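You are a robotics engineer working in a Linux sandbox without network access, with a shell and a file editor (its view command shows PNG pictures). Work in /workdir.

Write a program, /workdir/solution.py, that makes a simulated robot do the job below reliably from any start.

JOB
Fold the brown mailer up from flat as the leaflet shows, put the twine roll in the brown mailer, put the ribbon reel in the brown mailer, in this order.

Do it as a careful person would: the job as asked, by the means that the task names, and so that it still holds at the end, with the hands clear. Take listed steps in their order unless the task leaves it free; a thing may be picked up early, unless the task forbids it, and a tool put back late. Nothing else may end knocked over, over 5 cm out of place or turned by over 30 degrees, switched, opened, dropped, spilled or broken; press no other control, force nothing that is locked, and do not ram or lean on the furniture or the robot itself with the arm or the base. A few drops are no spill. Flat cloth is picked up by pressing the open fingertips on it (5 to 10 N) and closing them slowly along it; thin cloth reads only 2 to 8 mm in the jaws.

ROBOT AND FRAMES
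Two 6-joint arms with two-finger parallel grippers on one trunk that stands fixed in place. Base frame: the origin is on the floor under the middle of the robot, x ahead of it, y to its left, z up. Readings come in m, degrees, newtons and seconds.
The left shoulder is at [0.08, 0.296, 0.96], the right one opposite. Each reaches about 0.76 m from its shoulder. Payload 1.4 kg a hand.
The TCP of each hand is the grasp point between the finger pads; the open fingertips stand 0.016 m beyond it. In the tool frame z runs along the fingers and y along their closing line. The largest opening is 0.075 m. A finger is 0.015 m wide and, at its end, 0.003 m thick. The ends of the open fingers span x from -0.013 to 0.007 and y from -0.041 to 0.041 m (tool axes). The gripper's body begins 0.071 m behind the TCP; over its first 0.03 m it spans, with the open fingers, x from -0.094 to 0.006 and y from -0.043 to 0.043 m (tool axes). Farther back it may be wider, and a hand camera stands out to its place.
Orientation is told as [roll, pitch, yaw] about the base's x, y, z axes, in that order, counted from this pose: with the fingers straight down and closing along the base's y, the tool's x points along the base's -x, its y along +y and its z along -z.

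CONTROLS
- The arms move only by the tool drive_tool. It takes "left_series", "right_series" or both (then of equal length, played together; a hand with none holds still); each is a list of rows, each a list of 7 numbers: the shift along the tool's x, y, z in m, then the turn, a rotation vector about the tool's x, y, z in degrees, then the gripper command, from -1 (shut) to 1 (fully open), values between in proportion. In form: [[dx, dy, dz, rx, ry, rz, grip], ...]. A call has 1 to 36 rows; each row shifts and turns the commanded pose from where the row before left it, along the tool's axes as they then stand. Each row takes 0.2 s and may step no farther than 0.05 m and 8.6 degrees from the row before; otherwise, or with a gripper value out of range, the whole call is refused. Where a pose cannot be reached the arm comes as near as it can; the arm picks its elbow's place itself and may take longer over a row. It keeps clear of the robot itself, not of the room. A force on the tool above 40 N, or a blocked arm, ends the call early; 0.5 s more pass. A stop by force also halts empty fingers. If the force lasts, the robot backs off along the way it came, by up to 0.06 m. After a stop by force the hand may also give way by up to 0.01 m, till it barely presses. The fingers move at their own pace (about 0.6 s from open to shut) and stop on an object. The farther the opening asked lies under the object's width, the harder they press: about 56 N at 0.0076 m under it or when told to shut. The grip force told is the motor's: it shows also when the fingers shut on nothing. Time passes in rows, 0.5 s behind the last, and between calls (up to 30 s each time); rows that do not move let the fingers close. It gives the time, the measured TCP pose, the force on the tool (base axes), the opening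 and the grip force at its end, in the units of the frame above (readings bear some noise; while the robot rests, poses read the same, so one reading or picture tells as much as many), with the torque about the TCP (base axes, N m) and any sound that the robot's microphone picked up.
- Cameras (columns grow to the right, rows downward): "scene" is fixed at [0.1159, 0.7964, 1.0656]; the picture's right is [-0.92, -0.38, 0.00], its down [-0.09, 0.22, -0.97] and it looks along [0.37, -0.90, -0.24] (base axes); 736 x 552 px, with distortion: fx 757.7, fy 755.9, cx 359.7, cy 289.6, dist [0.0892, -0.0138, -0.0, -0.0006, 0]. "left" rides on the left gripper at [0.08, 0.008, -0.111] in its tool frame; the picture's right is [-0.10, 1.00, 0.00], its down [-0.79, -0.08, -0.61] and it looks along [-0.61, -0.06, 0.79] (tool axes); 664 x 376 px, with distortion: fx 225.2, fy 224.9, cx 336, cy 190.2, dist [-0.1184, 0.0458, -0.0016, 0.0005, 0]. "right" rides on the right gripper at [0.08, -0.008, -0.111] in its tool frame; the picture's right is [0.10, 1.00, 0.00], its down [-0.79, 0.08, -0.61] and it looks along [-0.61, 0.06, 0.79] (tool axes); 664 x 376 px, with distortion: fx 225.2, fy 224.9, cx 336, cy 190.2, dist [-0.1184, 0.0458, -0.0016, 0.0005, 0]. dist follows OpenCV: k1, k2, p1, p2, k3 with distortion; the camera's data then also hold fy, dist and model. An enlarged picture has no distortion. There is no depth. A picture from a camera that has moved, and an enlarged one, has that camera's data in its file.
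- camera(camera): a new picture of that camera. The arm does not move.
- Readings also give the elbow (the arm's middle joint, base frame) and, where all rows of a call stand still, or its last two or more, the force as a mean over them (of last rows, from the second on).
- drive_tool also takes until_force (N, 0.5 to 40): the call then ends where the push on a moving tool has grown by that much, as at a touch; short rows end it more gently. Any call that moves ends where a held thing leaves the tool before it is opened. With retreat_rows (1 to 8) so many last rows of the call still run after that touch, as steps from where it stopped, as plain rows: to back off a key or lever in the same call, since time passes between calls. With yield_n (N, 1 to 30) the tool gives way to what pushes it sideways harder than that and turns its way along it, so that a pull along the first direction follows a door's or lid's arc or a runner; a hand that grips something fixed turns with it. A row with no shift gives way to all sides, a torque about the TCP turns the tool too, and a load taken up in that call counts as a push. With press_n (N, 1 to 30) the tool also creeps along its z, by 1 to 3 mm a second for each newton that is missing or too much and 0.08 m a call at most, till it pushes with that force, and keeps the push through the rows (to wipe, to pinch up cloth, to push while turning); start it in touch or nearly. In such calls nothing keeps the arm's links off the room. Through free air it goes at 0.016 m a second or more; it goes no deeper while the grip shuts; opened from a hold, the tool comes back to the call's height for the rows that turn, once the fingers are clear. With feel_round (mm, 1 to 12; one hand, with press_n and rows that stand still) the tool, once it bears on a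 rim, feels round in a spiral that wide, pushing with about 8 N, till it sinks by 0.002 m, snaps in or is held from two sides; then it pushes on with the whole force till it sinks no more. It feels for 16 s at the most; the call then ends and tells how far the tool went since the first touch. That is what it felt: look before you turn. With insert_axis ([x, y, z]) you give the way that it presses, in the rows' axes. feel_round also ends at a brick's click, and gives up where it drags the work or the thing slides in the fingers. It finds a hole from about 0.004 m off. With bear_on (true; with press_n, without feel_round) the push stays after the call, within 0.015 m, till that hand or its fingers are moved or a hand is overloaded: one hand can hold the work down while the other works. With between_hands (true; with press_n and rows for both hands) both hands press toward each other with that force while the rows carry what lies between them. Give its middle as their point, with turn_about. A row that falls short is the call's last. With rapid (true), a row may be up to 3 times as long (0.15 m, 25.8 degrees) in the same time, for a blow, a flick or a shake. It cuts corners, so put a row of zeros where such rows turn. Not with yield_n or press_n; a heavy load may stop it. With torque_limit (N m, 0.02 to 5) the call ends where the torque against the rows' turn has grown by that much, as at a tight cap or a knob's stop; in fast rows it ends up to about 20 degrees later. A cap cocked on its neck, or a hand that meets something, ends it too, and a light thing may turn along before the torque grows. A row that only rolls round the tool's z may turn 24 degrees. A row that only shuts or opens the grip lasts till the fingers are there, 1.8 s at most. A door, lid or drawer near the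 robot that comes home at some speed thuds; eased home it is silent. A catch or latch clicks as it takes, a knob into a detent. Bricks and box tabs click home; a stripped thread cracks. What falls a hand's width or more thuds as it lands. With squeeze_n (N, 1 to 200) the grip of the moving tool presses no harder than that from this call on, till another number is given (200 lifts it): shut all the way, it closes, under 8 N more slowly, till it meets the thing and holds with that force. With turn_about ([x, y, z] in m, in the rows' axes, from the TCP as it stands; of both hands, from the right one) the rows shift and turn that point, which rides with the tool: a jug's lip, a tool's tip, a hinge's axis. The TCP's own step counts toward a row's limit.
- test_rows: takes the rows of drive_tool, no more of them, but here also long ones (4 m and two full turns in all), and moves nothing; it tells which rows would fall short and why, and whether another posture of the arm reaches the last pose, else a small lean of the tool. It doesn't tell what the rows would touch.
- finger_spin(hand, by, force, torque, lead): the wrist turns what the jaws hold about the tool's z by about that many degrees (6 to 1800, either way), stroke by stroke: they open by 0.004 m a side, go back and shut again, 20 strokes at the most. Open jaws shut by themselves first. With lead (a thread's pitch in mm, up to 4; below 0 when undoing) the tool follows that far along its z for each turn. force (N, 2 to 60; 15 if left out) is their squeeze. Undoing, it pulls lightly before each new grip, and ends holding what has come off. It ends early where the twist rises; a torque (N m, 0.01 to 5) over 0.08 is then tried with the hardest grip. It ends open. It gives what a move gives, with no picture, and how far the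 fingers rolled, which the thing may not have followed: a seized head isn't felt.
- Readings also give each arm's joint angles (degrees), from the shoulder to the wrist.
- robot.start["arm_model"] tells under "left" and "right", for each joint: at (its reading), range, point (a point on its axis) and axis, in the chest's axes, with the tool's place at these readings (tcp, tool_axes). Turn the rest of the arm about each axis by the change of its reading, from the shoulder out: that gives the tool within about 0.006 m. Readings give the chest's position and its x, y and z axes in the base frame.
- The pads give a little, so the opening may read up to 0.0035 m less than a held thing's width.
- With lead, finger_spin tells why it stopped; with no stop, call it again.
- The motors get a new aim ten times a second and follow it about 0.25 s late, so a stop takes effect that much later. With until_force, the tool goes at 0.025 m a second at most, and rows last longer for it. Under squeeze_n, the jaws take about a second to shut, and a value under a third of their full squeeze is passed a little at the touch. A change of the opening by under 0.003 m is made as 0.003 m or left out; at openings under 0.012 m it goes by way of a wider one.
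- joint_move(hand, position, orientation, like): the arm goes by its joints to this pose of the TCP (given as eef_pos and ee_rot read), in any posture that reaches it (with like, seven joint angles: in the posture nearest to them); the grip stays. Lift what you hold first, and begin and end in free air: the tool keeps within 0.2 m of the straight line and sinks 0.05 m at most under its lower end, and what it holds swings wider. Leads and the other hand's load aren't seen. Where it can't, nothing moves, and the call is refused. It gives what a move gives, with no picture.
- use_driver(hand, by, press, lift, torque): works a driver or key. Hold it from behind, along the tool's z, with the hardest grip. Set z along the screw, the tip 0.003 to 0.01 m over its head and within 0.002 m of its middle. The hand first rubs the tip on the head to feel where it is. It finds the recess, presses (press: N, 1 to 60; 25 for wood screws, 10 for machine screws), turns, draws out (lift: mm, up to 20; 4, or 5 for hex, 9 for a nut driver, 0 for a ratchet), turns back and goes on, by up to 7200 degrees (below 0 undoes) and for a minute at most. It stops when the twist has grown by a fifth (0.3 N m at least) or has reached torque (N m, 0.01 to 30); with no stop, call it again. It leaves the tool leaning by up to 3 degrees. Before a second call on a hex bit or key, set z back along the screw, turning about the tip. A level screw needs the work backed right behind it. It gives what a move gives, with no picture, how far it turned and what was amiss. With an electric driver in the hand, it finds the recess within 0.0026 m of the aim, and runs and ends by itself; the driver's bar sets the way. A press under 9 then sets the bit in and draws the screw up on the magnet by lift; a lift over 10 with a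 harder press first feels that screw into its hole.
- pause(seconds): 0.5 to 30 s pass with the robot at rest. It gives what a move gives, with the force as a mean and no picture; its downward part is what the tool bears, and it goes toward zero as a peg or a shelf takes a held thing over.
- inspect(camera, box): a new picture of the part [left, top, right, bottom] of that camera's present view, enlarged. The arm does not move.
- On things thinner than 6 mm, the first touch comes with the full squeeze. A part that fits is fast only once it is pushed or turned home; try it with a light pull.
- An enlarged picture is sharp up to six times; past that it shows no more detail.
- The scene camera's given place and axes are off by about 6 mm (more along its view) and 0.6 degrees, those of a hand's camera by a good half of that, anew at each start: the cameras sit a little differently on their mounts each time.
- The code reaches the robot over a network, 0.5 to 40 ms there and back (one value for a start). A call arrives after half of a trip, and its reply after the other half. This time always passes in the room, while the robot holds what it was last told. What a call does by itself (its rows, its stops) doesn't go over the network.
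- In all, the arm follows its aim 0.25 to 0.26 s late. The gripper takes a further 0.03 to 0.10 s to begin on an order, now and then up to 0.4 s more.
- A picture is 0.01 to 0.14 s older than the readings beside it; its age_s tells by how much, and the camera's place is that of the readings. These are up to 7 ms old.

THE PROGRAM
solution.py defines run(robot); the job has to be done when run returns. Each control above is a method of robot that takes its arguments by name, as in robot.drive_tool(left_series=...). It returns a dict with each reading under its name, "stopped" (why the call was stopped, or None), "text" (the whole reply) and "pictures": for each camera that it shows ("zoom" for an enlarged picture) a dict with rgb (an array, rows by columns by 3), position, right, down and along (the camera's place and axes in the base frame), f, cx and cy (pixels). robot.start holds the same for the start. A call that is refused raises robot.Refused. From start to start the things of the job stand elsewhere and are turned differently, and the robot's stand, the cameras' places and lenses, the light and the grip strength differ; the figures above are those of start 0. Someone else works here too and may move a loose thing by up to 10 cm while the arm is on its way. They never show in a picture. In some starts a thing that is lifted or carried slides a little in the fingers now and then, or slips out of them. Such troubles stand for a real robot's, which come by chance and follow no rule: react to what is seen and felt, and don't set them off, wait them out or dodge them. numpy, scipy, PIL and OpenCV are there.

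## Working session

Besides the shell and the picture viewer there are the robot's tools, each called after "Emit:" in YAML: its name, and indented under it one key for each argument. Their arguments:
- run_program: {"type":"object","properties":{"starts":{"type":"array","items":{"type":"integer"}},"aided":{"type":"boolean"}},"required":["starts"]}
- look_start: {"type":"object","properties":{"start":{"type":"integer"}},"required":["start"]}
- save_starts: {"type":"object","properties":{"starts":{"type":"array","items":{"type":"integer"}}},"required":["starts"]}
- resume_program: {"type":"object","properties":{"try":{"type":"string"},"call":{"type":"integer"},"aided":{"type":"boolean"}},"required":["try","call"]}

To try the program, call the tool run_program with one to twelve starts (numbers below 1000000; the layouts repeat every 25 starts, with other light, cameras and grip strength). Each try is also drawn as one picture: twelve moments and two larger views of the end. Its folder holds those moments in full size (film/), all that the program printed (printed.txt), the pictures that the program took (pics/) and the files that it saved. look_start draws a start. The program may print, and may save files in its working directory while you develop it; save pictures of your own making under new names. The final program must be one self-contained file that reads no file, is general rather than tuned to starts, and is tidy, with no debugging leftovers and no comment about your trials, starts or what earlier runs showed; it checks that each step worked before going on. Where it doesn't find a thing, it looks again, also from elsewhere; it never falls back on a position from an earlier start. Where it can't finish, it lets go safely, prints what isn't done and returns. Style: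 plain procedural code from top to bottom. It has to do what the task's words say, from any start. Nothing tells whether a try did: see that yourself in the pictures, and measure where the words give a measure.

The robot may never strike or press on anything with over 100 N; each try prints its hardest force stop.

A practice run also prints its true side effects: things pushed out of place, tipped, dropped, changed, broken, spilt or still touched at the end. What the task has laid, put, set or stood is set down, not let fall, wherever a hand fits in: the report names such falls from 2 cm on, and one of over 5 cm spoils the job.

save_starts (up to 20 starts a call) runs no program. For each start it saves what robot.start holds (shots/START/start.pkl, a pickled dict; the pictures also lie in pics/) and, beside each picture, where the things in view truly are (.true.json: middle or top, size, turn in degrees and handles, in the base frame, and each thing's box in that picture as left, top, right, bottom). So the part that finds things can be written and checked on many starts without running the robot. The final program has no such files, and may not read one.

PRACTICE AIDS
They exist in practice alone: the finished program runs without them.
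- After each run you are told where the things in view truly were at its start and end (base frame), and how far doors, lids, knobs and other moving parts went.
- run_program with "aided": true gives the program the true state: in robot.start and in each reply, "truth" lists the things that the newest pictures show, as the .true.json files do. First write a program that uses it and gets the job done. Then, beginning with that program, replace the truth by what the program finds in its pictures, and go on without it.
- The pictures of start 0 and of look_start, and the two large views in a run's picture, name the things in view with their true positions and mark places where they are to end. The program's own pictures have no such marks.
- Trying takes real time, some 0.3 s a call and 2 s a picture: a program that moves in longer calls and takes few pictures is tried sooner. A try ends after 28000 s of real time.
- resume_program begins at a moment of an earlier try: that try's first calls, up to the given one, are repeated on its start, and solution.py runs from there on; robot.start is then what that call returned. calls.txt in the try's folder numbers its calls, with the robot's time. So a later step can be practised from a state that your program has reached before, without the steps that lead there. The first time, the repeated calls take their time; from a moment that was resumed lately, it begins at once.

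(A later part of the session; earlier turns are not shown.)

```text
truly, parts that move: brown mailer right lid wing turns from 90 (shut) to 0 (open) degrees: 0 at the start, 0 to 0.2 on the way, 0.1 at the end; brown mailer front wall turns from 90 (shut) to 0 (open) degrees: 0 at the start, 0 to 146.1 on the way, 89.6 at the end; brown mailer right back ear turns from 90 (shut) to 0 (open) degrees: 0 at the start, 0 to 144.9 on the way, 89.4 at the end; brown mailer left front ear turns from 90 (shut) to 0 (open) degrees: -0 at the start, -27.5 to 157.8 on the way, 89.4 at the end; brown mailer right front ear turns from 90 (shut) to 0 (open) degrees: -0 at the start, -27.5 to 153.2 on the way, 89.4 at the end; brown mailer right inner wall turns from 90 (shut) to 0 (open) degrees: 0 at the start, -0.3 to 110.2 on the way, 85.9 at the end; brown mailer right wall top turns from 90 (shut) to 0 (open) degrees: -0 at the start, -0.4 to 99.4 on the way, 93.3 at the end; brown mailer right outer wall turns from 90 (shut) to 0 (open) degrees: -0 at the start, -0.3 to 90.4 on the way, 89.5 at the end
The mailer is folded, with the twine roll and the ribbon reel in it.

start 507: the program ran to its end; ended at 1228 s after 793 calls; force stops 0; side effects: none; picture: runs/086_start507/film.png
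truly, at the start (base frame, m): brown mailer middle [0.471, -0.063, 0.741], turned -99.0 degrees; twine roll middle [0.587, 0.18, 0.759], turned -6.0 degrees; brown mailer inside top [0.475, -0.064, 0.743], turned -99.0 degrees; ribbon reel middle [0.513, -0.317, 0.75], turned -73.0 degrees; wooden tray middle [0.565, 0.495, 0.754], turned -90.0 degrees; brown mailer right inner wall middle [0.444, -0.235, 0.741], turned to -0.0 degrees (shut 90.0, open 0.0); brown mailer right wall top middle [0.449, -0.207, 0.741], turned to -0.0 degrees (shut 90.0, open 0.0)
truly, at the end (base frame, m): brown mailer middle [0.48, -0.015, 0.741], turned -93.0 degrees; twine roll middle [0.488, 0.021, 0.762], turned -7.0 degrees; brown mailer inside top [0.484, -0.016, 0.743], turned -93.0 degrees; ribbon reel middle [0.471, -0.042, 0.753], turned -73.0 degrees; brown mailer right lid wing middle [0.529, -0.114, 0.845], turned to -1.0 degrees (shut 90.0, open 0.0); brown mailer right wall top middle [0.476, -0.101, 0.794], turned to 93.1 degrees (shut 90.0, open 0.0); brown mailer right outer wall middle [0.476, -0.104, 0.768], turned to 89.5 degrees (shut 90.0, open 0.0); brown mailer right inner wall middle [0.476, -0.097, 0.768], turned to 86.1 degrees (shut 90.0, open 0.0); brown mailer left wall top middle [0.484, 0.07, 0.794], turned to 94.9 degrees (shut 90.0, open 0.0); brown mailer left lid wing middle [0.538, 0.078, 0.845], turned to -0.5 degrees (shut 90.0, open 0.0); brown mailer left outer wall middle [0.484, 0.073, 0.768], turned to 89.5 degrees (shut 90.0, open 0.0); wooden tray middle [0.565, 0.495, 0.754], turned -90.0 degrees; brown mailer left inner wall middle [0.483, 0.066, 0.768], turned to 84.3 degrees (shut 90.0, open 0.0); brown mailer tuck flap middle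 [0.529, -0.018, 0.916], turned to 16.6 degrees (shut 90.0, open 0.0); brown mailer front wall middle [0.428, -0.013, 0.768], turned to 89.4 degrees (shut 90.0, open 0.0); brown mailer lid middle [0.533, -0.018, 0.844], turned to -1.0 degrees (shut 90.0, open 0.0)
truly, parts that move: brown mailer right inner wall turns from 90 (shut) to 0 (open) degrees: -0 at the start, -0.3 to 109.9 on the way, 86.1 at the end; brown mailer right wall top turns from 90 (shut) to 0 (open) degrees: -0 at the start, -0 to 98 on the way, 93.1 at the end; brown mailer left inner wall turns from 90 (shut) to 0 (open) degrees: -0 at the start, -0.3 to 109.4 on the way, 84.3 at the end; brown mailer left front ear turns from 90 (shut) to 0 (open) degrees: -0 at the start, -26.3 to 158.8 on the way, 89.4 at the end; brown mailer left wall top turns from 90 (shut) to 0 (open) degrees: -0 at the start, -0.1 to 99.3 on the way, 94.9 at the end; brown mailer left outer wall turns from 90 (shut) to 0 (open) degrees: -0 at the start, -0.3 to 90.5 on the way, 89.5 at the end; brown mailer left back ear turns from 90 (shut) to 0 (open) degrees: 0 at the start, 0 to 144 on the way, 89.4 at the end; brown mailer front wall turns from 90 (shut) to 0 (open) degrees: 0 at the start, 0 to 145.6 on the way, 89.4 at the end
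The mailer is folded, with the twine roll and the ribbon reel in it.

start 509: the program ran to its end; ended at 1122 s after 729 calls; force stops 0; side effects: none; picture: runs/086_start509/film.png
truly, at the start (base frame, m): brown mailer middle [0.409, 0.026, 0.741], turned -8.0 degrees; twine roll middle [0.496, 0.342, 0.759], turned -33.0 degrees; brown mailer inside top [0.409, 0.03, 0.743], turned -8.0 degrees; ribbon reel middle [0.649, -0.199, 0.75], turned -120.0 degrees; brown mailer left back ear middle [0.313, 0.117, 0.741], turned to 0.0 degrees (shut 90.0, open 0.0); brown mailer left lid wing middle [0.335, 0.193, 0.741], turned to 0.0 degrees (shut 90.0, open 0.0); brown mailer left outer wall middle [0.295, 0.042, 0.741], turned to -0.0 degrees (shut 90.0, open 0.0); brown mailer left wall top middle [0.265, 0.047, 0.741], turned to -0.0 degrees (shut 90.0, open 0.0); brown mailer left inner wall middle [0.237, 0.051, 0.741], turned to -0.0 degrees (shut 90.0, open 0.0); brown mailer back wall middle [0.42, 0.104, 0.741], turned to -0.0 degrees (shut 90.0, open 0.0); brown mailer lid middle [0.43, 0.179, 0.741], turned to -0.0 degrees (shut 90.0, open 0.0); brown mailer tuck flap middle [0.441, 0.251, 0.741], turned to -0.0 degrees (shut 90.0, open 0.0); brown mailer left front ear middle [0.292, -0.034, 0.741], turned to -0.0 degrees (shut 90.0, open 0.0); brown mailer front wall middle [0.398, -0.051, 0.741], turned to 0.0 degrees (shut 90.0, open 0.0); brown mailer right lid wing middle [0.526, 0.167, 0.741], turned to 0.0 degrees (shut 90.0, open 0.0); brown mailer right back ear middle [0.526, 0.087, 0.741], turned to 0.0 degrees (shut 90.0, open 0.0)
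truly, at the end (base frame, m): brown mailer middle [0.456, 0.027, 0.742], turned -87.0 degrees; twine roll middle [0.464, 0.064, 0.762], turned -32.0 degrees; brown mailer inside top [0.46, 0.027, 0.743], turned -87.0 degrees; ribbon reel middle [0.45, -0.002, 0.753], turned -118.0 degrees; brown mailer left lid wing middle [0.502, 0.126, 0.845], turned to 0.3 degrees (shut 90.0, open 0.0); brown mailer left wall top middle [0.451, 0.112, 0.794], turned to 95.0 degrees (shut 90.0, open 0.0); brown mailer left outer wall middle [0.451, 0.116, 0.768], turned to 89.5 degrees (shut 90.0, open 0.0); brown mailer left inner wall middle [0.451, 0.109, 0.768], turned to 84.2 degrees (shut 90.0, open 0.0); brown mailer right lid wing middle [0.513, -0.066, 0.845], turned to 0.0 degrees (shut 90.0, open 0.0); brown mailer right wall top middle [0.461, -0.058, 0.794], turned to 93.6 degrees (shut 90.0, open 0.0); brown mailer tuck flap middle [0.503, 0.03, 0.917], turned to 13.5 degrees (shut 90.0, open 0.0); brown mailer right outer wall middle [0.461, -0.061, 0.768], turned to 89.5 degrees (shut 90.0, open 0.0); brown mailer right inner wall middle [0.461, -0.054, 0.768], turned to 85.7 degrees (shut 90.0, open 0.0); wooden tray middle [0.465, 0.595, 0.754], turned -90.0 degrees; brown mailer lid middle [0.508, 0.03, 0.844], turned to -0.4 degrees (shut 90.0, open 0.0); brown mailer front wall middle [0.404, 0.024, 0.768], turned to 89.4 degrees (shut 90.0, open 0.0)
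truly, parts that move: brown mailer left back ear turns from 90 (shut) to 0 (open) degrees: 0 at the start, 0 to 142.2 on the way, 89.4 at the end; brown mailer left lid wing turns from 90 (shut) to 0 (open) degrees: 0 at the start, 0 to 0.5 on the way, 0.3 at the end; brown mailer left outer wall turns from 90 (shut) to 0 (open) degrees: -0 at the start, -0.2 to 90.5 on the way, 89.5 at the end; brown mailer left wall top turns from 90 (shut) to 0 (open) degrees: -0 at the start, -0 to 99.1 on the way, 95 at the end; brown mailer left inner wall turns from 90 (shut) to 0 (open) degrees: -0 at the start, -0.5 to 110.8 on the way, 84.2 at the end; brown mailer back wall turns from 90 (shut) to 0 (open) degrees: -0 at the start, -0.2 to 129.9 on the way, 90 at the end; brown mailer lid turns from 90 (shut) to 0 (open) degrees: -0 at the start, -14.7 to 11.8 on the way, -0.4 at the end; brown mailer tuck flap turns from 90 (shut) to 0 (open) degrees: -0 at the start, -0 to 25.1 on the way, 13.5 at the end
The mailer is folded, with the twine roll and the ribbon reel in it.

start 511: the program ran to its end; ended at 1263 s after 834 calls; force stops 2, the hardest at 40 N; side effects: none; picture: runs/086_start511/film.png
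truly, at the start (base frame, m): brown mailer middle [0.358, -0.084, 0.741], turned -109.0 degrees; twine roll middle [0.346, 0.263, 0.759], turned -31.0 degrees; brown mailer inside top [0.362, -0.085, 0.743], turned -109.0 degrees; ribbon reel middle [0.344, -0.329, 0.75], turned -43.0 degrees; brown mailer left front ear middle [0.32, 0.042, 0.741], turned to -0.0 degrees (shut 90.0, open 0.0); brown mailer front wall middle [0.284, -0.059, 0.741], turned to 0.0 degrees (shut 90.0, open 0.0); brown mailer left outer wall middle [0.395, 0.025, 0.741], turned to -0.0 degrees (shut 90.0, open 0.0); brown mailer left wall top middle [0.404, 0.053, 0.741], turned to -0.0 degrees (shut 90.0, open 0.0); brown mailer left inner wall middle [0.414, 0.081, 0.741], turned to -0.0 degrees (shut 90.0, open 0.0); brown mailer left back ear middle [0.465, -0.007, 0.741], turned to 0.0 degrees (shut 90.0, open 0.0); brown mailer right front ear middle [0.251, -0.161, 0.741], turned to -0.0 degrees (shut 90.0, open 0.0); brown mailer back wall middle [0.432, -0.109, 0.741], turned to -0.0 degrees (shut 90.0, open 0.0); brown mailer right outer wall middle [0.321, -0.193, 0.741], turned to -0.0 degrees (shut 90.0, open 0.0); brown mailer right wall top middle [0.311, -0.221, 0.741], turned to -0.0 degrees (shut 90.0, open 0.0); brown mailer left lid wing middle [0.536, -0.043, 0.741], turned to 0.0 degrees (shut 90.0, open 0.0); brown mailer right back ear middle [0.396, -0.21, 0.741], turned to 0.0 degrees (shut 90.0, open 0.0)
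truly, at the end (base frame, m): brown mailer middle [0.45, -0.014, 0.742], turned -94.0 degrees; twine roll middle [0.462, 0.02, 0.762], turned -35.0 degrees; brown mailer inside top [0.454, -0.015, 0.743], turned -94.0 degrees; ribbon reel middle [0.442, -0.04, 0.753], turned -47.0 degrees; wooden tray middle [0.415, 0.495, 0.754], turned -90.0 degrees; brown mailer right lid wing middle [0.501, -0.114, 0.845], turned to 0.1 degrees (shut 90.0, open 0.0); brown mailer right wall top middle [0.444, -0.099, 0.794], turned to 93.6 degrees (shut 90.0, open 0.0); brown mailer right outer wall middle [0.443, -0.103, 0.768], turned to 89.5 degrees (shut 90.0, open 0.0); brown mailer right inner wall middle [0.444, -0.095, 0.768], turned to 85.6 degrees (shut 90.0, open 0.0); brown mailer left lid wing middle [0.514, 0.078, 0.845], turned to 0.3 degrees (shut 90.0, open 0.0); brown mailer left wall top middle [0.456, 0.071, 0.794], turned to 95.0 degrees (shut 90.0, open 0.0); brown mailer right back ear middle [0.473, -0.101, 0.767], turned to 89.4 degrees (shut 90.0, open 0.0); brown mailer left outer wall middle [0.456, 0.074, 0.768], turned to 89.5 degrees (shut 90.0, open 0.0); brown mailer left inner wall middle [0.455, 0.067, 0.768], turned to 84.2 degrees (shut 90.0, open 0.0); brown mailer tuck flap middle [0.509, -0.018, 0.916], turned to 18.4 degrees (shut 90.0, open 0.0); brown mailer lid middle [0.507, -0.018, 0.844], turned to -6.7 degrees (shut 90.0, open 0.0)
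truly, parts that move: brown mailer left front ear turns from 90 (shut) to 0 (open) degrees: -0 at the start, -23.7 to 154 on the way, 89.4 at the end; brown mailer front wall turns from 90 (shut) to 0 (open) degrees: 0 at the start, 0 to 144.7 on the way, 89.5 at the end; brown mailer left outer wall turns from 90 (shut) to 0 (open) degrees: -0 at the start, -0.3 to 90.3 on the way, 89.5 at the end; brown mailer left wall top turns from 90 (shut) to 0 (open) degrees: -0 at the start, -0.2 to 98.7 on the way, 95 at the end; brown mailer left inner wall turns from 90 (shut) to 0 (open) degrees: -0 at the start, -0.1 to 110.5 on the way, 84.2 at the end; brown mailer left back ear turns from 90 (shut) to 0 (open) degrees: 0 at the start, 0 to 143.3 on the way, 89.4 at the end; brown mailer right front ear turns from 90 (shut) to 0 (open) degrees: -0 at the start, -23.7 to 155.5 on the way, 89.4 at the end; brown mailer back wall turns from 90 (shut) to 0 (open) degrees: -0 at the start, -0.1 to 131.4 on the way, 89.8 at the end
The mailer is folded, with the twine roll and the ribbon reel in it.

start 513: the program ran to its end; ended at 1175 s after 756 calls; force stops 0; side effects: none; picture: runs/086_start513/film.png
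truly, at the start (base frame, m): brown mailer middle [0.419, 0.014, 0.741], turned -22.0 degrees; twine roll middle [0.48, 0.331, 0.759], turned 38.0 degrees; brown mailer inside top [0.42, 0.017, 0.743], turned -22.0 degrees; ribbon reel middle [0.32, -0.25, 0.75], turned -41.0 degrees; brown mailer front wall middle [0.389, -0.058, 0.741], turned to 0.0 degrees (shut 90.0, open 0.0); brown mailer left front ear middle [0.29, -0.017, 0.741], turned to -0.0 degrees (shut 90.0, open 0.0); wooden tray middle [0.465, 0.595, 0.754], turned -90.0 degrees; brown mailer left outer wall middle [0.312, 0.057, 0.741], turned to -0.0 degrees (shut 90.0, open 0.0); brown mailer right front ear middle [0.489, -0.098, 0.741], turned to -0.0 degrees (shut 90.0, open 0.0); brown mailer left wall top middle [0.285, 0.069, 0.741], turned to -0.0 degrees (shut 90.0, open 0.0); brown mailer left inner wall middle [0.258, 0.08, 0.741], turned to -0.0 degrees (shut 90.0, open 0.0); brown mailer right outer wall middle [0.525, -0.03, 0.741], turned to -0.0 degrees (shut 90.0, open 0.0); brown mailer back wall middle [0.448, 0.086, 0.741], turned to -0.0 degrees (shut 90.0, open 0.0); brown mailer left back ear middle [0.348, 0.125, 0.741], turned to 0.0 degrees (shut 90.0, open 0.0); brown mailer right wall top middle [0.553, -0.041, 0.741], turned to -0.0 degrees (shut 90.0, open 0.0); brown mailer right inner wall middle [0.58, -0.052, 0.741], turned to -0.0 degrees (shut 90.0, open 0.0)
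truly, at the end (base frame, m): brown mailer middle [0.456, 0.025, 0.741], turned -90.0 degrees; twine roll middle [0.464, 0.06, 0.762], turned 37.0 degrees; brown mailer inside top [0.46, 0.025, 0.743], turned -90.0 degrees; ribbon reel middle [0.449, -0.001, 0.753], turned -44.0 degrees; brown mailer left lid wing middle [0.509, 0.12, 0.845], turned to 0.3 degrees (shut 90.0, open 0.0); brown mailer left wall top middle [0.456, 0.11, 0.794], turned to 94.9 degrees (shut 90.0, open 0.0); brown mailer left outer wall middle [0.456, 0.113, 0.768], turned to 89.5 degrees (shut 90.0, open 0.0); brown mailer left inner wall middle [0.456, 0.106, 0.768], turned to 84.3 degrees (shut 90.0, open 0.0); brown mailer right lid wing middle [0.508, -0.072, 0.845], turned to -0.8 degrees (shut 90.0, open 0.0); brown mailer right wall top middle [0.455, -0.06, 0.794], turned to 93.6 degrees (shut 90.0, open 0.0); brown mailer tuck flap middle [0.503, 0.024, 0.916], turned to 15.6 degrees (shut 90.0, open 0.0); brown mailer right outer wall middle [0.455, -0.064, 0.768], turned to 89.5 degrees (shut 90.0, open 0.0); brown mailer right inner wall middle [0.455, -0.057, 0.768], turned to 85.6 degrees (shut 90.0, open 0.0); wooden tray middle [0.465, 0.595, 0.754], turned -90.0 degrees; brown mailer lid middle [0.508, 0.024, 0.844], turned to -0.1 degrees (shut 90.0, open 0.0); brown mailer front wall middle [0.404, 0.025, 0.768], turned to 89.4 degrees (shut 90.0, open 0.0)
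truly, parts that move: brown mailer front wall turns from 90 (shut) to 0 (open) degrees: 0 at the start, 0 to 146.1 on the way, 89.4 at the end; brown mailer left front ear turns from 90 (shut) to 0 (open) degrees: -0 at the start, -27.6 to 153.6 on the way, 89.4 at the end; brown mailer left outer wall turns from 90 (shut) to 0 (open) degrees: -0 at the start, -0.2 to 90.5 on the way, 89.5 at the end; brown mailer right front ear turns from 90 (shut) to 0 (open) degrees: -0 at the start, -27.6 to 152.3 on the way, 89.4 at the end; brown mailer left wall top turns from 90 (shut) to 0 (open) degrees: -0 at the start, -0.1 to 98.9 on the way, 94.9 at the end; brown mailer left inner wall turns from 90 (shut) to 0 (open) degrees: -0 at the start, -0.3 to 111 on the way, 84.3 at the end; brown mailer right outer wall turns from 90 (shut) to 0 (open) degrees: -0 at the start, -0.2 to 90.5 on the way, 89.5 at the end; brown mailer back wall turns from 90 (shut) to 0 (open) degrees: -0 at the start, -0.1 to 128.8 on the way, 89.4 at the end
The mailer is folded, with the twine roll and the ribbon reel in it.

start 515: the program ran to its end; ended at 1136 s after 757 calls; force stops 0; side effects: none; picture: runs/086_start515/film.png
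truly, at the start (base frame, m): brown mailer middle [0.435, -0.091, 0.741], turned -114.0 degrees; twine roll middle [0.579, 0.197, 0.759], turned -14.0 degrees; brown mailer inside top [0.438, -0.093, 0.743], turned -114.0 degrees; ribbon reel middle [0.467, -0.339, 0.75], turned 168.0 degrees; brown mailer left front ear middle [0.409, 0.038, 0.741], turned to -0.0 degrees (shut 90.0, open 0.0); brown mailer front wall middle [0.364, -0.059, 0.741], turned to 0.0 degrees (shut 90.0, open 0.0); brown mailer left outer wall middle [0.482, 0.014, 0.741], turned to -0.0 degrees (shut 90.0, open 0.0); brown mailer left wall top middle [0.495, 0.041, 0.741], turned to -0.0 degrees (shut 90.0, open 0.0); brown mailer left inner wall middle [0.507, 0.067, 0.741], turned to -0.0 degrees (shut 90.0, open 0.0); brown mailer right front ear middle [0.32, -0.157, 0.741], turned to -0.0 degrees (shut 90.0, open 0.0); brown mailer left back ear middle [0.549, -0.025, 0.741], turned to 0.0 degrees (shut 90.0, open 0.0); brown mailer back wall middle [0.506, -0.123, 0.741], turned to -0.0 degrees (shut 90.0, open 0.0); brown mailer right outer wall middle [0.387, -0.196, 0.741], turned to -0.0 degrees (shut 90.0, open 0.0); brown mailer right wall top middle [0.375, -0.223, 0.741], turned to -0.0 degrees (shut 90.0, open 0.0); brown mailer left lid wing middle [0.616, -0.068, 0.741], turned to 0.0 degrees (shut 90.0, open 0.0); brown mailer right inner wall middle [0.363, -0.249, 0.741], turned to -0.0 degrees (shut 90.0, open 0.0)
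truly, at the end (base frame, m): brown mailer middle [0.454, -0.017, 0.741], turned -92.0 degrees; twine roll middle [0.461, 0.022, 0.762], turned -14.0 degrees; brown mailer inside top [0.458, -0.017, 0.743], turned -92.0 degrees; ribbon reel middle [0.446, -0.042, 0.753], turned 167.0 degrees; brown mailer right lid wing middle [0.506, -0.115, 0.845], turned to -0.3 degrees (shut 90.0, open 0.0); brown mailer right wall top middle [0.451, -0.102, 0.794], turned to 93.3 degrees (shut 90.0, open 0.0); wooden tray middle [0.465, 0.495, 0.754], turned -90.0 degrees; brown mailer right outer wall middle [0.451, -0.105, 0.768], turned to 89.5 degrees (shut 90.0, open 0.0); brown mailer right inner wall middle [0.451, -0.098, 0.768], turned to 85.9 degrees (shut 90.0, open 0.0); brown mailer right back ear middle [0.48, -0.103, 0.767], turned to 89.4 degrees (shut 90.0, open 0.0); brown mailer left lid wing middle [0.513, 0.077, 0.845], turned to 0.3 degrees (shut 90.0, open 0.0); brown mailer left wall top middle [0.457, 0.068, 0.794], turned to 94.9 degrees (shut 90.0, open 0.0); brown mailer left outer wall middle [0.457, 0.072, 0.768], turned to 89.5 degrees (shut 90.0, open 0.0); brown mailer left inner wall middle [0.457, 0.065, 0.768], turned to 84.3 degrees (shut 90.0, open 0.0); brown mailer tuck flap middle [0.51, -0.019, 0.916], turned to 14.5 degrees (shut 90.0, open 0.0); brown mailer lid middle [0.51, -0.019, 0.844], turned to -5.0 degrees (shut 90.0, open 0.0)
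truly, parts that move: brown mailer left front ear turns from 90 (shut) to 0 (open) degrees: -0 at the start, -23.2 to 156.4 on the way, 89.4 at the end; brown mailer front wall turns from 90 (shut) to 0 (open) degrees: 0 at the start, 0 to 144.5 on the way, 89.6 at the end; brown mailer left outer wall turns from 90 (shut) to 0 (open) degrees: -0 at the start, -0.3 to 90.4 on the way, 89.5 at the end; brown mailer left wall top turns from 90 (shut) to 0 (open) degrees: -0 at the start, -0.1 to 99 on the way, 94.9 at the end; brown mailer left inner wall turns from 90 (shut) to 0 (open) degrees: -0 at the start, -0.4 to 110 on the way, 84.3 at the end; brown mailer right front ear turns from 90 (shut) to 0 (open) degrees: -0 at the start, -23.2 to 155 on the way, 89.4 at the end; brown mailer left back ear turns from 90 (shut) to 0 (open) degrees: 0 at the start, 0 to 143.9 on the way, 89.4 at the end; brown mailer back wall turns from 90 (shut) to 0 (open) degrees: -0 at the start, -0.2 to 131.6 on the way, 90 at the end
The mailer is folded, with the twine roll and the ribbon reel in it.

start 517: the program ran to its end; ended at 1164 s after 749 calls; force stops 0; side effects: none; picture: runs/086_start517/film.png
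truly, at the start (base frame, m): brown mailer middle [0.495, 0.081, 0.741], turned -3.0 degrees; twine roll middle [0.437, 0.431, 0.759], turned -49.0 degrees; brown mailer inside top [0.495, 0.085, 0.743], turned -3.0 degrees; ribbon reel middle [0.555, -0.203, 0.75], turned 149.0 degrees; brown mailer left lid wing middle [0.408, 0.241, 0.741], turned to 0.0 degrees (shut 90.0, open 0.0); brown mailer left back ear middle [0.393, 0.164, 0.741], turned to 0.0 degrees (shut 90.0, open 0.0); brown mailer lid middle [0.504, 0.235, 0.741], turned to -0.0 degrees (shut 90.0, open 0.0); brown mailer tuck flap middle [0.508, 0.308, 0.741], turned to -0.0 degrees (shut 90.0, open 0.0); brown mailer left inner wall middle [0.322, 0.091, 0.741], turned to -0.0 degrees (shut 90.0, open 0.0); brown mailer left wall top middle [0.351, 0.089, 0.741], turned to -0.0 degrees (shut 90.0, open 0.0); brown mailer left outer wall middle [0.38, 0.088, 0.741], turned to -0.0 degrees (shut 90.0, open 0.0); brown mailer back wall middle [0.5, 0.159, 0.741], turned to -0.0 degrees (shut 90.0, open 0.0); brown mailer left front ear middle [0.384, 0.011, 0.741], turned to -0.0 degrees (shut 90.0, open 0.0); brown mailer right lid wing middle [0.6, 0.23, 0.741], turned to 0.0 degrees (shut 90.0, open 0.0); brown mailer right back ear middle [0.607, 0.151, 0.741], turned to 0.0 degrees (shut 90.0, open 0.0); brown mailer front wall middle [0.491, 0.003, 0.741], turned to 0.0 degrees (shut 90.0, open 0.0)
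truly, at the end (base frame, m): brown mailer middle [0.456, 0.028, 0.742], turned -87.0 degrees; twine roll middle [0.463, 0.063, 0.762], turned -49.0 degrees; brown mailer inside top [0.46, 0.028, 0.743], turned -87.0 degrees; ribbon reel middle [0.45, 0.001, 0.753], turned 150.0 degrees; brown mailer left lid wing middle [0.504, 0.127, 0.845], turned to 0.2 degrees (shut 90.0, open 0.0); brown mailer left wall top middle [0.452, 0.113, 0.794], turned to 95.0 degrees (shut 90.0, open 0.0); brown mailer left outer wall middle [0.452, 0.117, 0.768], turned to 89.5 degrees (shut 90.0, open 0.0); brown mailer left inner wall middle [0.452, 0.11, 0.768], turned to 84.2 degrees (shut 90.0, open 0.0); brown mailer right lid wing middle [0.514, -0.065, 0.845], turned to -1.2 degrees (shut 90.0, open 0.0); brown mailer right wall top middle [0.46, -0.057, 0.794], turned to 93.5 degrees (shut 90.0, open 0.0); brown mailer tuck flap middle [0.503, 0.031, 0.916], turned to 16.5 degrees (shut 90.0, open 0.0); brown mailer right outer wall middle [0.461, -0.06, 0.768], turned to 89.5 degrees (shut 90.0, open 0.0); brown mailer right inner wall middle [0.46, -0.053, 0.768], turned to 85.7 degrees (shut 90.0, open 0.0); brown mailer lid middle [0.508, 0.031, 0.844], turned to -1.1 degrees (shut 90.0, open 0.0); brown mailer front wall middle [0.404, 0.026, 0.768], turned to 89.5 degrees (shut 90.0, open 0.0); brown mailer right back ear middle [0.489, -0.055, 0.767], turned to 89.4 degrees (shut 90.0, open 0.0)
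truly, parts that move: brown mailer left lid wing turns from 90 (shut) to 0 (open) degrees: 0 at the start, 0 to 0.5 on the way, 0.2 at the end; brown mailer left back ear turns from 90 (shut) to 0 (open) degrees: 0 at the start, 0 to 142 on the way, 89.4 at the end; brown mailer lid turns from 90 (shut) to 0 (open) degrees: -0 at the start, -11.7 to 11.4 on the way, -1.1 at the end; brown mailer tuck flap turns from 90 (shut) to 0 (open) degrees: -0 at the start, -0 to 23.7 on the way, 16.5 at the end; brown mailer left inner wall turns from 90 (shut) to 0 (open) degrees: -0 at the start, -0.1 to 109.1 on the way, 84.2 at the end; brown mailer left wall top turns from 90 (shut) to 0 (open) degrees: -0 at the start, -0.3 to 98.8 on the way, 95 at the end; brown mailer left outer wall turns from 90 (shut) to 0 (open) degrees: -0 at the start, -0.3 to 90.5 on the way, 89.5 at the end; brown mailer back wall turns from 90 (shut) to 0 (open) degrees: -0 at the start, -0.1 to 128.6 on the way, 90 at the end
The mailer is folded, with the twine roll and the ribbon reel in it.

start 519: the program ran to its end; ended at 1171 s after 762 calls; force stops 0; side effects: none; picture: runs/086_start519/film.png
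truly, at the start (base frame, m): brown mailer middle [0.387, 0.114, 0.741], turned 49.0 degrees; twine roll middle [0.4, 0.378, 0.759], turned 59.0 degrees; brown mailer inside top [0.384, 0.116, 0.743], turned 49.0 degrees; ribbon reel middle [0.398, -0.122, 0.75], turned -21.0 degrees; brown mailer left inner wall middle [0.273, -0.017, 0.741], turned to -0.0 degrees (shut 90.0, open 0.0); brown mailer left wall top middle [0.292, 0.005, 0.741], turned to -0.0 degrees (shut 90.0, open 0.0); brown mailer left outer wall middle [0.311, 0.027, 0.741], turned to -0.0 degrees (shut 90.0, open 0.0); brown mailer left front ear middle [0.374, -0.017, 0.741], turned to -0.0 degrees (shut 90.0, open 0.0); brown mailer left back ear middle [0.259, 0.083, 0.741], turned to 0.0 degrees (shut 90.0, open 0.0); brown mailer left lid wing middle [0.207, 0.143, 0.741], turned to 0.0 degrees (shut 90.0, open 0.0); brown mailer front wall middle [0.445, 0.063, 0.741], turned to 0.0 degrees (shut 90.0, open 0.0); brown mailer back wall middle [0.328, 0.165, 0.741], turned to -0.0 degrees (shut 90.0, open 0.0); wooden tray middle [0.465, 0.595, 0.754], turned -90.0 degrees; brown mailer lid middle [0.27, 0.215, 0.741], turned to -0.0 degrees (shut 90.0, open 0.0); brown mailer tuck flap middle [0.216, 0.263, 0.741], turned to -0.0 degrees (shut 90.0, open 0.0); brown mailer right outer wall middle [0.462, 0.201, 0.741], turned to -0.0 degrees (shut 90.0, open 0.0)
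truly, at the end (base frame, m): brown mailer middle [0.462, 0.006, 0.742], turned -94.0 degrees; twine roll middle [0.473, 0.039, 0.762], turned 59.0 degrees; brown mailer inside top [0.466, 0.006, 0.743], turned -94.0 degrees; ribbon reel middle [0.456, -0.02, 0.753], turned -26.0 degrees; brown mailer right lid wing middle [0.508, -0.094, 0.845], turned to -0.2 degrees (shut 90.0, open 0.0); brown mailer left lid wing middle [0.522, 0.098, 0.845], turned to 0.2 degrees (shut 90.0, open 0.0); brown mailer left wall top middle [0.469, 0.091, 0.794], turned to 95.0 degrees (shut 90.0, open 0.0); brown mailer right wall top middle [0.456, -0.079, 0.794], turned to 93.7 degrees (shut 90.0, open 0.0); brown mailer left outer wall middle [0.469, 0.094, 0.768], turned to 89.5 degrees (shut 90.0, open 0.0); brown mailer right outer wall middle [0.456, -0.082, 0.768], turned to 89.5 degrees (shut 90.0, open 0.0); brown mailer left inner wall middle [0.468, 0.087, 0.768], turned to 84.2 degrees (shut 90.0, open 0.0); brown mailer right inner wall middle [0.456, -0.075, 0.768], turned to 85.5 degrees (shut 90.0, open 0.0); brown mailer left back ear middle [0.498, 0.089, 0.767], turned to 89.4 degrees (shut 90.0, open 0.0); wooden tray middle [0.465, 0.595, 0.754], turned -90.0 degrees; brown mailer tuck flap middle [0.51, 0.002, 0.916], turned to 16.5 degrees (shut 90.0, open 0.0); brown mailer front wall middle [0.411, 0.01, 0.768], turned to 89.3 degrees (shut 90.0, open 0.0)
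truly, parts that move: brown mailer left inner wall turns from 90 (shut) to 0 (open) degrees: -0 at the start, -0.1 to 110.8 on the way, 84.2 at the end; brown mailer left wall top turns from 90 (shut) to 0 (open) degrees: -0 at the start, -0.2 to 99.3 on the way, 95 at the end; brown mailer left outer wall turns from 90 (shut) to 0 (open) degrees: -0 at the start, -0.3 to 90.5 on the way, 89.5 at the end; brown mailer left front ear turns from 90 (shut) to 0 (open) degrees: -0 at the start, -19.7 to 153.1 on the way, 89.4 at the end; brown mailer left back ear turns from 90 (shut) to 0 (open) degrees: 0 at the start, 0 to 147.1 on the way, 89.4 at the end; brown mailer left lid wing turns from 90 (shut) to 0 (open) degrees: 0 at the start, 0 to 0.3 on the way, 0.2 at the end; brown mailer front wall turns from 90 (shut) to 0 (open) degrees: 0 at the start, 0 to 143.2 on the way, 89.3 at the end; brown mailer back wall turns from 90 (shut) to 0 (open) degrees: -0 at the start, -0.1 to 127.5 on the way, 89.3 at the end
The mailer is folded, with the twine roll and the ribbon reel in it.

start 521: the program ran to its end; ended at 1358 s after 870 calls; force stops 0; side effects: none; picture: runs/086_start521/film.png
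truly, at the start (base frame, m): brown mailer middle [0.521, -0.139, 0.741], turned 114.0 degrees; twine roll middle [0.442, 0.263, 0.759], turned -50.0 degrees; brown mailer inside top [0.517, -0.141, 0.743], turned 114.0 degrees; ribbon reel middle [0.344, -0.349, 0.75], turned 116.0 degrees; brown mailer tuck flap middle [0.313, -0.231, 0.741], turned to -0.0 degrees (shut 90.0, open 0.0); brown mailer lid middle [0.379, -0.202, 0.741], turned to -0.0 degrees (shut 90.0, open 0.0); brown mailer left lid wing middle [0.417, -0.29, 0.741], turned to 0.0 degrees (shut 90.0, open 0.0); brown mailer right lid wing middle [0.34, -0.114, 0.741], turned to 0.0 degrees (shut 90.0, open 0.0); brown mailer back wall middle [0.449, -0.171, 0.741], turned to -0.0 degrees (shut 90.0, open 0.0); brown mailer left back ear middle [0.494, -0.268, 0.741], turned to 0.0 degrees (shut 90.0, open 0.0); brown mailer right back ear middle [0.408, -0.072, 0.741], turned to 0.0 degrees (shut 90.0, open 0.0); brown mailer right inner wall middle [0.451, 0.02, 0.741], turned to -0.0 degrees (shut 90.0, open 0.0); brown mailer right wall top middle [0.463, -0.007, 0.741], turned to -0.0 degrees (shut 90.0, open 0.0); brown mailer left outer wall middle [0.567, -0.245, 0.741], turned to -0.0 degrees (shut 90.0, open 0.0); brown mailer right outer wall middle [0.475, -0.034, 0.741], turned to -0.0 degrees (shut 90.0, open 0.0); brown mailer left wall top middle [0.579, -0.272, 0.741], turned to -0.0 degrees (shut 90.0, open 0.0)
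truly, at the end (base frame, m): brown mailer middle [0.456, -0.011, 0.742], turned -90.0 degrees; twine roll middle [0.468, 0.031, 0.762], turned -53.0 degrees; brown mailer inside top [0.46, -0.011, 0.743], turned -90.0 degrees; ribbon reel middle [0.449, -0.033, 0.753], turned 118.0 degrees; wooden tray middle [0.465, 0.495, 0.754], turned -90.0 degrees; brown mailer right lid wing middle [0.51, -0.107, 0.845], turned to -1.2 degrees (shut 90.0, open 0.0); brown mailer right wall top middle [0.456, -0.096, 0.794], turned to 93.0 degrees (shut 90.0, open 0.0); brown mailer left lid wing middle [0.508, 0.086, 0.845], turned to -0.2 degrees (shut 90.0, open 0.0); brown mailer right outer wall middle [0.456, -0.099, 0.768], turned to 89.5 degrees (shut 90.0, open 0.0); brown mailer right inner wall middle [0.456, -0.092, 0.768], turned to 86.2 degrees (shut 90.0, open 0.0); brown mailer left wall top middle [0.455, 0.074, 0.794], turned to 95.0 degrees (shut 90.0, open 0.0); brown mailer left outer wall middle [0.455, 0.078, 0.768], turned to 89.5 degrees (shut 90.0, open 0.0); brown mailer left inner wall middle [0.455, 0.071, 0.768], turned to 84.2 degrees (shut 90.0, open 0.0); brown mailer tuck flap middle [0.504, -0.01, 0.916], turned to 16.6 degrees (shut 90.0, open 0.0); brown mailer front wall middle [0.404, -0.011, 0.768], turned to 89.3 degrees (shut 90.0, open 0.0); brown mailer lid middle [0.509, -0.01, 0.844], turned to -0.7 degrees (shut 90.0, open 0.0)
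truly, parts that move: brown mailer tuck flap turns from 90 (shut) to 0 (open) degrees: -0 at the start, -0 to 22.8 on the way, 16.6 at the end; brown mailer lid turns from 90 (shut) to 0 (open) degrees: -0 at the start, -10.1 to 11.8 on the way, -0.7 at the end; brown mailer left lid wing turns from 90 (shut) to 0 (open) degrees: 0 at the start, -0.4 to 0.4 on the way, -0.2 at the end; brown mailer right lid wing turns from 90 (shut) to 0 (open) degrees: 0 at the start, -4.2 to 0.5 on the way, -1.2 at the end; brown mailer back wall turns from 90 (shut) to 0 (open) degrees: -0 at the start, -0.1 to 127.2 on the way, 89.3 at the end; brown mailer left back ear turns from 90 (shut) to 0 (open) degrees: 0 at the start, 0 to 141.5 on the way, 89.4 at the end; brown mailer right back ear turns from 90 (shut) to 0 (open) degrees: 0 at the start, 0 to 148.7 on the way, 89.4 at the end; brown mailer right inner wall turns from 90 (shut) to 0 (open) degrees: -0 at the start, -0 to 110.8 on the way, 86.2 at the end
The mailer is folded, with the twine roll and the ribbon reel in it.

start 523: the program ran to its end; ended at 1147 s after 757 calls; force stops 0; side effects: none; picture: runs/086_start523/film.png
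truly, at the start (base frame, m): brown mailer middle [0.423, -0.119, 0.741], turned 13.0 degrees; twine roll middle [0.405, 0.261, 0.759], turned 16.0 degrees; brown mailer inside top [0.422, -0.115, 0.743], turned 13.0 degrees; ribbon reel middle [0.296, -0.317, 0.75], turned -56.0 degrees; brown mailer left lid wing middle [0.295, 0.012, 0.741], turned to 0.0 degrees (shut 90.0, open 0.0); brown mailer left front ear middle [0.335, -0.217, 0.741], turned to -0.0 degrees (shut 90.0, open 0.0); brown mailer tuck flap middle [0.373, 0.103, 0.741], turned to -0.0 degrees (shut 90.0, open 0.0); brown mailer front wall middle [0.44, -0.194, 0.741], turned to 0.0 degrees (shut 90.0, open 0.0); brown mailer left outer wall middle [0.31, -0.144, 0.741], turned to -0.0 degrees (shut 90.0, open 0.0); brown mailer lid middle [0.389, 0.032, 0.741], turned to -0.0 degrees (shut 90.0, open 0.0); brown mailer left back ear middle [0.301, -0.067, 0.741], turned to 0.0 degrees (shut 90.0, open 0.0); brown mailer left wall top middle [0.281, -0.15, 0.741], turned to -0.0 degrees (shut 90.0, open 0.0); brown mailer left inner wall middle [0.253, -0.156, 0.741], turned to -0.0 degrees (shut 90.0, open 0.0); brown mailer back wall middle [0.406, -0.042, 0.741], turned to -0.0 degrees (shut 90.0, open 0.0); brown mailer right lid wing middle [0.483, 0.054, 0.741], turned to 0.0 degrees (shut 90.0, open 0.0); brown mailer right front ear middle [0.544, -0.17, 0.741], turned to -0.0 degrees (shut 90.0, open 0.0)
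truly, at the end (base frame, m): brown mailer middle [0.442, -0.036, 0.741], turned -93.0 degrees; twine roll middle [0.453, 0.0, 0.762], turned 15.0 degrees; brown mailer inside top [0.446, -0.036, 0.743], turned -93.0 degrees; ribbon reel middle [0.434, -0.065, 0.753], turned -56.0 degrees; brown mailer right lid wing middle [0.49, -0.134, 0.845], turned to 0.1 degrees (shut 90.0, open 0.0); wooden tray middle [0.415, 0.495, 0.754], turned -90.0 degrees; brown mailer right wall top middle [0.438, -0.121, 0.794], turned to 93.3 degrees (shut 90.0, open 0.0); brown mailer right outer wall middle [0.438, -0.125, 0.768], turned to 89.5 degrees (shut 90.0, open 0.0); brown mailer right inner wall middle [0.439, -0.117, 0.768], turned to 85.9 degrees (shut 90.0, open 0.0); brown mailer right back ear middle [0.468, -0.122, 0.767], turned to 89.4 degrees (shut 90.0, open 0.0); brown mailer tuck flap middle [0.488, -0.038, 0.916], turned to 16.6 degrees (shut 90.0, open 0.0); brown mailer left lid wing middle [0.499, 0.058, 0.845], turned to 0.2 degrees (shut 90.0, open 0.0); brown mailer left wall top middle [0.446, 0.049, 0.794], turned to 94.9 degrees (shut 90.0, open 0.0); brown mailer lid middle [0.494, -0.038, 0.844], turned to 0.1 degrees (shut 90.0, open 0.0); brown mailer left outer wall middle [0.446, 0.052, 0.768], turned to 89.5 degrees (shut 90.0, open 0.0); brown mailer front wall middle [0.391, -0.034, 0.768], turned to 89.6 degrees (shut 90.0, open 0.0)
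truly, parts that move: brown mailer left lid wing turns from 90 (shut) to 0 (open) degrees: 0 at the start, 0 to 0.4 on the way, 0.2 at the end; brown mailer left front ear turns from 90 (shut) to 0 (open) degrees: -0 at the start, -27.2 to 155.4 on the way, 89.4 at the end; brown mailer tuck flap turns from 90 (shut) to 0 (open) degrees: -0 at the start, -0 to 24 on the way, 16.6 at the end; brown mailer front wall turns from 90 (shut) to 0 (open) degrees: 0 at the start, 0 to 146 on the way, 89.6 at the end; brown mailer left outer wall turns from 90 (shut) to 0 (open) degrees: -0 at the start, -0.3 to 90.5 on the way, 89.5 at the end; brown mailer lid turns from 90 (shut) to 0 (open) degrees: -0 at the start, -9.5 to 11.3 on the way, 0.1 at the end; brown mailer left back ear turns from 90 (shut) to 0 (open) degrees: 0 at the start, 0 to 144.7 on the way, 89.4 at the end; brown mailer left wall top turns from 90 (shut) to 0 (open) degrees: -0 at the start, -0 to 99.3 on the way, 94.9 at the end
The mailer is folded, with the twine roll and the ribbon reel in it.
```

Emit:
run_program:
  starts: [500,502,504,506,508,510,512,514,516,518,520,522]

```text
start 500: the program ran to its end; ended at 1158 s after 749 calls; force stops 0; side effects: none; picture: runs/087_start500/film.png
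truly, at the start (base frame, m): brown mailer middle [0.504, 0.139, 0.741], turned 169.0 degrees; twine roll middle [0.394, 0.313, 0.759], turned -74.0 degrees; brown mailer inside top [0.503, 0.135, 0.743], turned 169.0 degrees; ribbon reel middle [0.471, -0.162, 0.75], turned -115.0 degrees; brown mailer right front ear middle [0.413, 0.235, 0.741], turned to -0.0 degrees (shut 90.0, open 0.0); brown mailer right wall top middle [0.362, 0.166, 0.741], turned to -0.0 degrees (shut 90.0, open 0.0); brown mailer right outer wall middle [0.391, 0.161, 0.741], turned to -0.0 degrees (shut 90.0, open 0.0); brown mailer right inner wall middle [0.333, 0.172, 0.741], turned to -0.0 degrees (shut 90.0, open 0.0); brown mailer front wall middle [0.519, 0.216, 0.741], turned to 0.0 degrees (shut 90.0, open 0.0); brown mailer right back ear middle [0.385, 0.084, 0.741], turned to 0.0 degrees (shut 90.0, open 0.0); brown mailer back wall middle [0.49, 0.063, 0.741], turned to -0.0 degrees (shut 90.0, open 0.0); brown mailer right lid wing middle [0.381, 0.005, 0.741], turned to 0.0 degrees (shut 90.0, open 0.0); brown mailer left front ear middle [0.624, 0.195, 0.741], turned to -0.0 degrees (shut 90.0, open 0.0); brown mailer left outer wall middle [0.617, 0.118, 0.741], turned to -0.0 degrees (shut 90.0, open 0.0); brown mailer lid middle [0.475, -0.012, 0.741], turned to -0.0 degrees (shut 90.0, open 0.0); brown mailer left back ear middle [0.595, 0.044, 0.741], turned to 0.0 degrees (shut 90.0, open 0.0)
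truly, at the end (base frame, m): brown mailer middle [0.464, 0.007, 0.742], turned -99.0 degrees; twine roll middle [0.473, 0.042, 0.762], turned -80.0 degrees; brown mailer inside top [0.468, 0.006, 0.743], turned -99.0 degrees; ribbon reel middle [0.455, -0.021, 0.753], turned -121.0 degrees; brown mailer right lid wing middle [0.501, -0.097, 0.845], turned to 0.3 degrees (shut 90.0, open 0.0); brown mailer left wall top middle [0.477, 0.091, 0.794], turned to 95.0 degrees (shut 90.0, open 0.0); brown mailer left front ear middle [0.448, 0.095, 0.767], turned to 89.4 degrees (shut 90.0, open 0.0); brown mailer left lid wing middle [0.531, 0.093, 0.845], turned to -0.0 degrees (shut 90.0, open 0.0); brown mailer right wall top middle [0.451, -0.078, 0.794], turned to 93.1 degrees (shut 90.0, open 0.0); brown mailer left outer wall middle [0.478, 0.094, 0.768], turned to 89.5 degrees (shut 90.0, open 0.0); brown mailer left inner wall middle [0.477, 0.087, 0.768], turned to 84.2 degrees (shut 90.0, open 0.0); brown mailer right outer wall middle [0.45, -0.081, 0.768], turned to 89.5 degrees (shut 90.0, open 0.0); brown mailer right inner wall middle [0.451, -0.074, 0.768], turned to 86.1 degrees (shut 90.0, open 0.0); brown mailer tuck flap middle [0.51, -0.001, 0.916], turned to 17.0 degrees (shut 90.0, open 0.0); brown mailer front wall middle [0.413, 0.015, 0.768], turned to 89.4 degrees (shut 90.0, open 0.0); wooden tray middle [0.515, 0.595, 0.754], turned -90.0 degrees
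truly, parts that move: brown mailer right front ear turns from 90 (shut) to 0 (open) degrees: -0 at the start, -27.9 to 151.4 on the way, 89.4 at the end; brown mailer right wall top turns from 90 (shut) to 0 (open) degrees: -0 at the start, -0 to 95 on the way, 93.1 at the end; brown mailer right outer wall turns from 90 (shut) to 0 (open) degrees: -0 at the start, -0.3 to 90.4 on the way, 89.5 at the end; brown mailer right inner wall turns from 90 (shut) to 0 (open) degrees: -0 at the start, -0.1 to 110.2 on the way, 86.1 at the end; brown mailer front wall turns from 90 (shut) to 0 (open) degrees: 0 at the start, 0 to 146.7 on the way, 89.4 at the end; brown mailer right back ear turns from 90 (shut) to 0 (open) degrees: 0 at the start, 0 to 141.6 on the way, 89.4 at the end; brown mailer back wall turns from 90 (shut) to 0 (open) degrees: -0 at the start, -0.2 to 127.6 on the way, 89.4 at the end; brown mailer right lid wing turns from 90 (shut) to 0 (open) degrees: 0 at the start, 0 to 0.5 on the way, 0.3 at the end
The mailer is folded, with the twine roll and the ribbon reel in it.

start 502: the program ran to its end; ended at 1204 s after 779 calls; force stops 0; side effects: none; picture: runs/087_start502/film.png
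truly, at the start (base frame, m): brown mailer middle [0.472, -0.096, 0.741], turned -18.0 degrees; twine roll middle [0.355, 0.208, 0.759], turned -156.0 degrees; brown mailer inside top [0.473, -0.092, 0.743], turned -18.0 degrees; ribbon reel middle [0.337, -0.369, 0.75], turned -27.0 degrees; brown mailer left inner wall middle [0.307, -0.042, 0.741], turned to -0.0 degrees (shut 90.0, open 0.0); brown mailer left wall top middle [0.334, -0.051, 0.741], turned to -0.0 degrees (shut 90.0, open 0.0); brown mailer left back ear middle [0.394, 0.01, 0.741], turned to 0.0 degrees (shut 90.0, open 0.0); brown mailer left outer wall middle [0.363, -0.06, 0.741], turned to -0.0 degrees (shut 90.0, open 0.0); brown mailer left lid wing middle [0.429, 0.081, 0.741], turned to 0.0 degrees (shut 90.0, open 0.0); brown mailer left front ear middle [0.346, -0.136, 0.741], turned to -0.0 degrees (shut 90.0, open 0.0); brown mailer back wall middle [0.496, -0.022, 0.741], turned to -0.0 degrees (shut 90.0, open 0.0); brown mailer lid middle [0.52, 0.051, 0.741], turned to -0.0 degrees (shut 90.0, open 0.0); brown mailer front wall middle [0.448, -0.17, 0.741], turned to 0.0 degrees (shut 90.0, open 0.0); brown mailer tuck flap middle [0.543, 0.12, 0.741], turned to -0.0 degrees (shut 90.0, open 0.0); brown mailer right back ear middle [0.598, -0.057, 0.741], turned to 0.0 degrees (shut 90.0, open 0.0); brown mailer right lid wing middle [0.612, 0.021, 0.741], turned to 0.0 degrees (shut 90.0, open 0.0)
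truly, at the end (base frame, m): brown mailer middle [0.45, -0.029, 0.742], turned -83.0 degrees; twine roll middle [0.457, 0.01, 0.762], turned -151.0 degrees; brown mailer inside top [0.454, -0.028, 0.743], turned -83.0 degrees; ribbon reel middle [0.449, -0.054, 0.753], turned -20.0 degrees; wooden tray middle [0.415, 0.445, 0.754], turned -90.0 degrees; brown mailer right lid wing middle [0.513, -0.118, 0.845], turned to 0.1 degrees (shut 90.0, open 0.0); brown mailer right wall top middle [0.46, -0.114, 0.794], turned to 93.2 degrees (shut 90.0, open 0.0); brown mailer right front ear middle [0.431, -0.117, 0.767], turned to 89.4 degrees (shut 90.0, open 0.0); brown mailer right outer wall middle [0.461, -0.117, 0.768], turned to 89.5 degrees (shut 90.0, open 0.0); brown mailer right inner wall middle [0.46, -0.11, 0.768], turned to 86.0 degrees (shut 90.0, open 0.0); brown mailer left lid wing middle [0.491, 0.073, 0.845], turned to 0.2 degrees (shut 90.0, open 0.0); brown mailer right back ear middle [0.489, -0.11, 0.767], turned to 89.4 degrees (shut 90.0, open 0.0); brown mailer left wall top middle [0.44, 0.056, 0.794], turned to 95.0 degrees (shut 90.0, open 0.0); brown mailer tuck flap middle [0.496, -0.024, 0.916], turned to 17.6 degrees (shut 90.0, open 0.0); brown mailer left outer wall middle [0.44, 0.059, 0.768], turned to 89.5 degrees (shut 90.0, open 0.0); brown mailer left inner wall middle [0.441, 0.052, 0.768], turned to 84.2 degrees (shut 90.0, open 0.0)
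truly, parts that move: brown mailer left inner wall turns from 90 (shut) to 0 (open) degrees: -0 at the start, -0 to 111 on the way, 84.2 at the end; brown mailer left wall top turns from 90 (shut) to 0 (open) degrees: -0 at the start, -0 to 99.4 on the way, 95 at the end; brown mailer left back ear turns from 90 (shut) to 0 (open) degrees: 0 at the start, -1 to 141.7 on the way, 89.4 at the end; brown mailer left outer wall turns from 90 (shut) to 0 (open) degrees: -0 at the start, -0.3 to 90.5 on the way, 89.5 at the end; brown mailer left lid wing turns from 90 (shut) to 0 (open) degrees: 0 at the start, 0 to 0.3 on the way, 0.2 at the end; brown mailer left front ear turns from 90 (shut) to 0 (open) degrees: -0 at the start, -24.4 to 154.3 on the way, 89.4 at the end; brown mailer back wall turns from 90 (shut) to 0 (open) degrees: -0 at the start, -0.1 to 127.3 on the way, 89.7 at the end; brown mailer lid turns from 90 (shut) to 0 (open) degrees: -0 at the start, -11 to 11.4 on the way, -0.1 at the end
The mailer is folded, with the twine roll and the ribbon reel in it.

start 504: the program ran to its end; ended at 1138 s after 746 calls; force stops 0; side effects: none; picture: runs/087_start504/film.png
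truly, at the start (base frame, m): brown mailer middle [0.484, 0.028, 0.741], turned -81.0 degrees; twine roll middle [0.654, 0.236, 0.759], turned -110.0 degrees; brown mailer inside top [0.488, 0.028, 0.743], turned -81.0 degrees; ribbon reel middle [0.539, -0.25, 0.75], turned 77.0 degrees; brown mailer right front ear middle [0.425, -0.09, 0.741], turned to -0.0 degrees (shut 90.0, open 0.0); brown mailer front wall middle [0.407, 0.016, 0.741], turned to 0.0 degrees (shut 90.0, open 0.0); brown mailer right outer wall middle [0.502, -0.086, 0.741], turned to -0.0 degrees (shut 90.0, open 0.0); brown mailer right wall top middle [0.506, -0.116, 0.741], turned to -0.0 degrees (shut 90.0, open 0.0); brown mailer right inner wall middle [0.511, -0.144, 0.741], turned to -0.0 degrees (shut 90.0, open 0.0); brown mailer left front ear middle [0.392, 0.122, 0.741], turned to -0.0 degrees (shut 90.0, open 0.0); brown mailer right back ear middle [0.576, -0.067, 0.741], turned to 0.0 degrees (shut 90.0, open 0.0); brown mailer left outer wall middle [0.467, 0.141, 0.741], turned to -0.0 degrees (shut 90.0, open 0.0); brown mailer back wall middle [0.562, 0.04, 0.741], turned to -0.0 degrees (shut 90.0, open 0.0); brown mailer left wall top middle [0.462, 0.171, 0.741], turned to -0.0 degrees (shut 90.0, open 0.0); brown mailer left inner wall middle [0.458, 0.199, 0.741], turned to -0.0 degrees (shut 90.0, open 0.0); brown mailer left back ear middle [0.544, 0.145, 0.741], turned to 0.0 degrees (shut 90.0, open 0.0)
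truly, at the end (base frame, m): brown mailer middle [0.47, -0.003, 0.742], turned -96.0 degrees; twine roll middle [0.482, 0.03, 0.762], turned -113.0 degrees; brown mailer inside top [0.474, -0.003, 0.743], turned -96.0 degrees; ribbon reel middle [0.459, -0.029, 0.753], turned 74.0 degrees; brown mailer right lid wing middle [0.513, -0.103, 0.845], turned to -0.0 degrees (shut 90.0, open 0.0); brown mailer right wall top middle [0.462, -0.088, 0.794], turned to 93.7 degrees (shut 90.0, open 0.0); brown mailer left wall top middle [0.478, 0.082, 0.794], turned to 95.0 degrees (shut 90.0, open 0.0); brown mailer left lid wing middle [0.532, 0.088, 0.845], turned to 0.2 degrees (shut 90.0, open 0.0); brown mailer right outer wall middle [0.462, -0.091, 0.768], turned to 89.5 degrees (shut 90.0, open 0.0); brown mailer left outer wall middle [0.479, 0.085, 0.768], turned to 89.5 degrees (shut 90.0, open 0.0); brown mailer right inner wall middle [0.462, -0.084, 0.768], turned to 85.5 degrees (shut 90.0, open 0.0); brown mailer left inner wall middle [0.478, 0.078, 0.768], turned to 84.2 degrees (shut 90.0, open 0.0); brown mailer tuck flap middle [0.517, -0.007, 0.917], turned to 13.8 degrees (shut 90.0, open 0.0); wooden tray middle [0.565, 0.545, 0.754], turned -90.0 degrees; brown mailer front wall middle [0.419, 0.002, 0.768], turned to 89.3 degrees (shut 90.0, open 0.0); brown mailer lid middle [0.522, -0.008, 0.844], turned to 0.3 degrees (shut 90.0, open 0.0)
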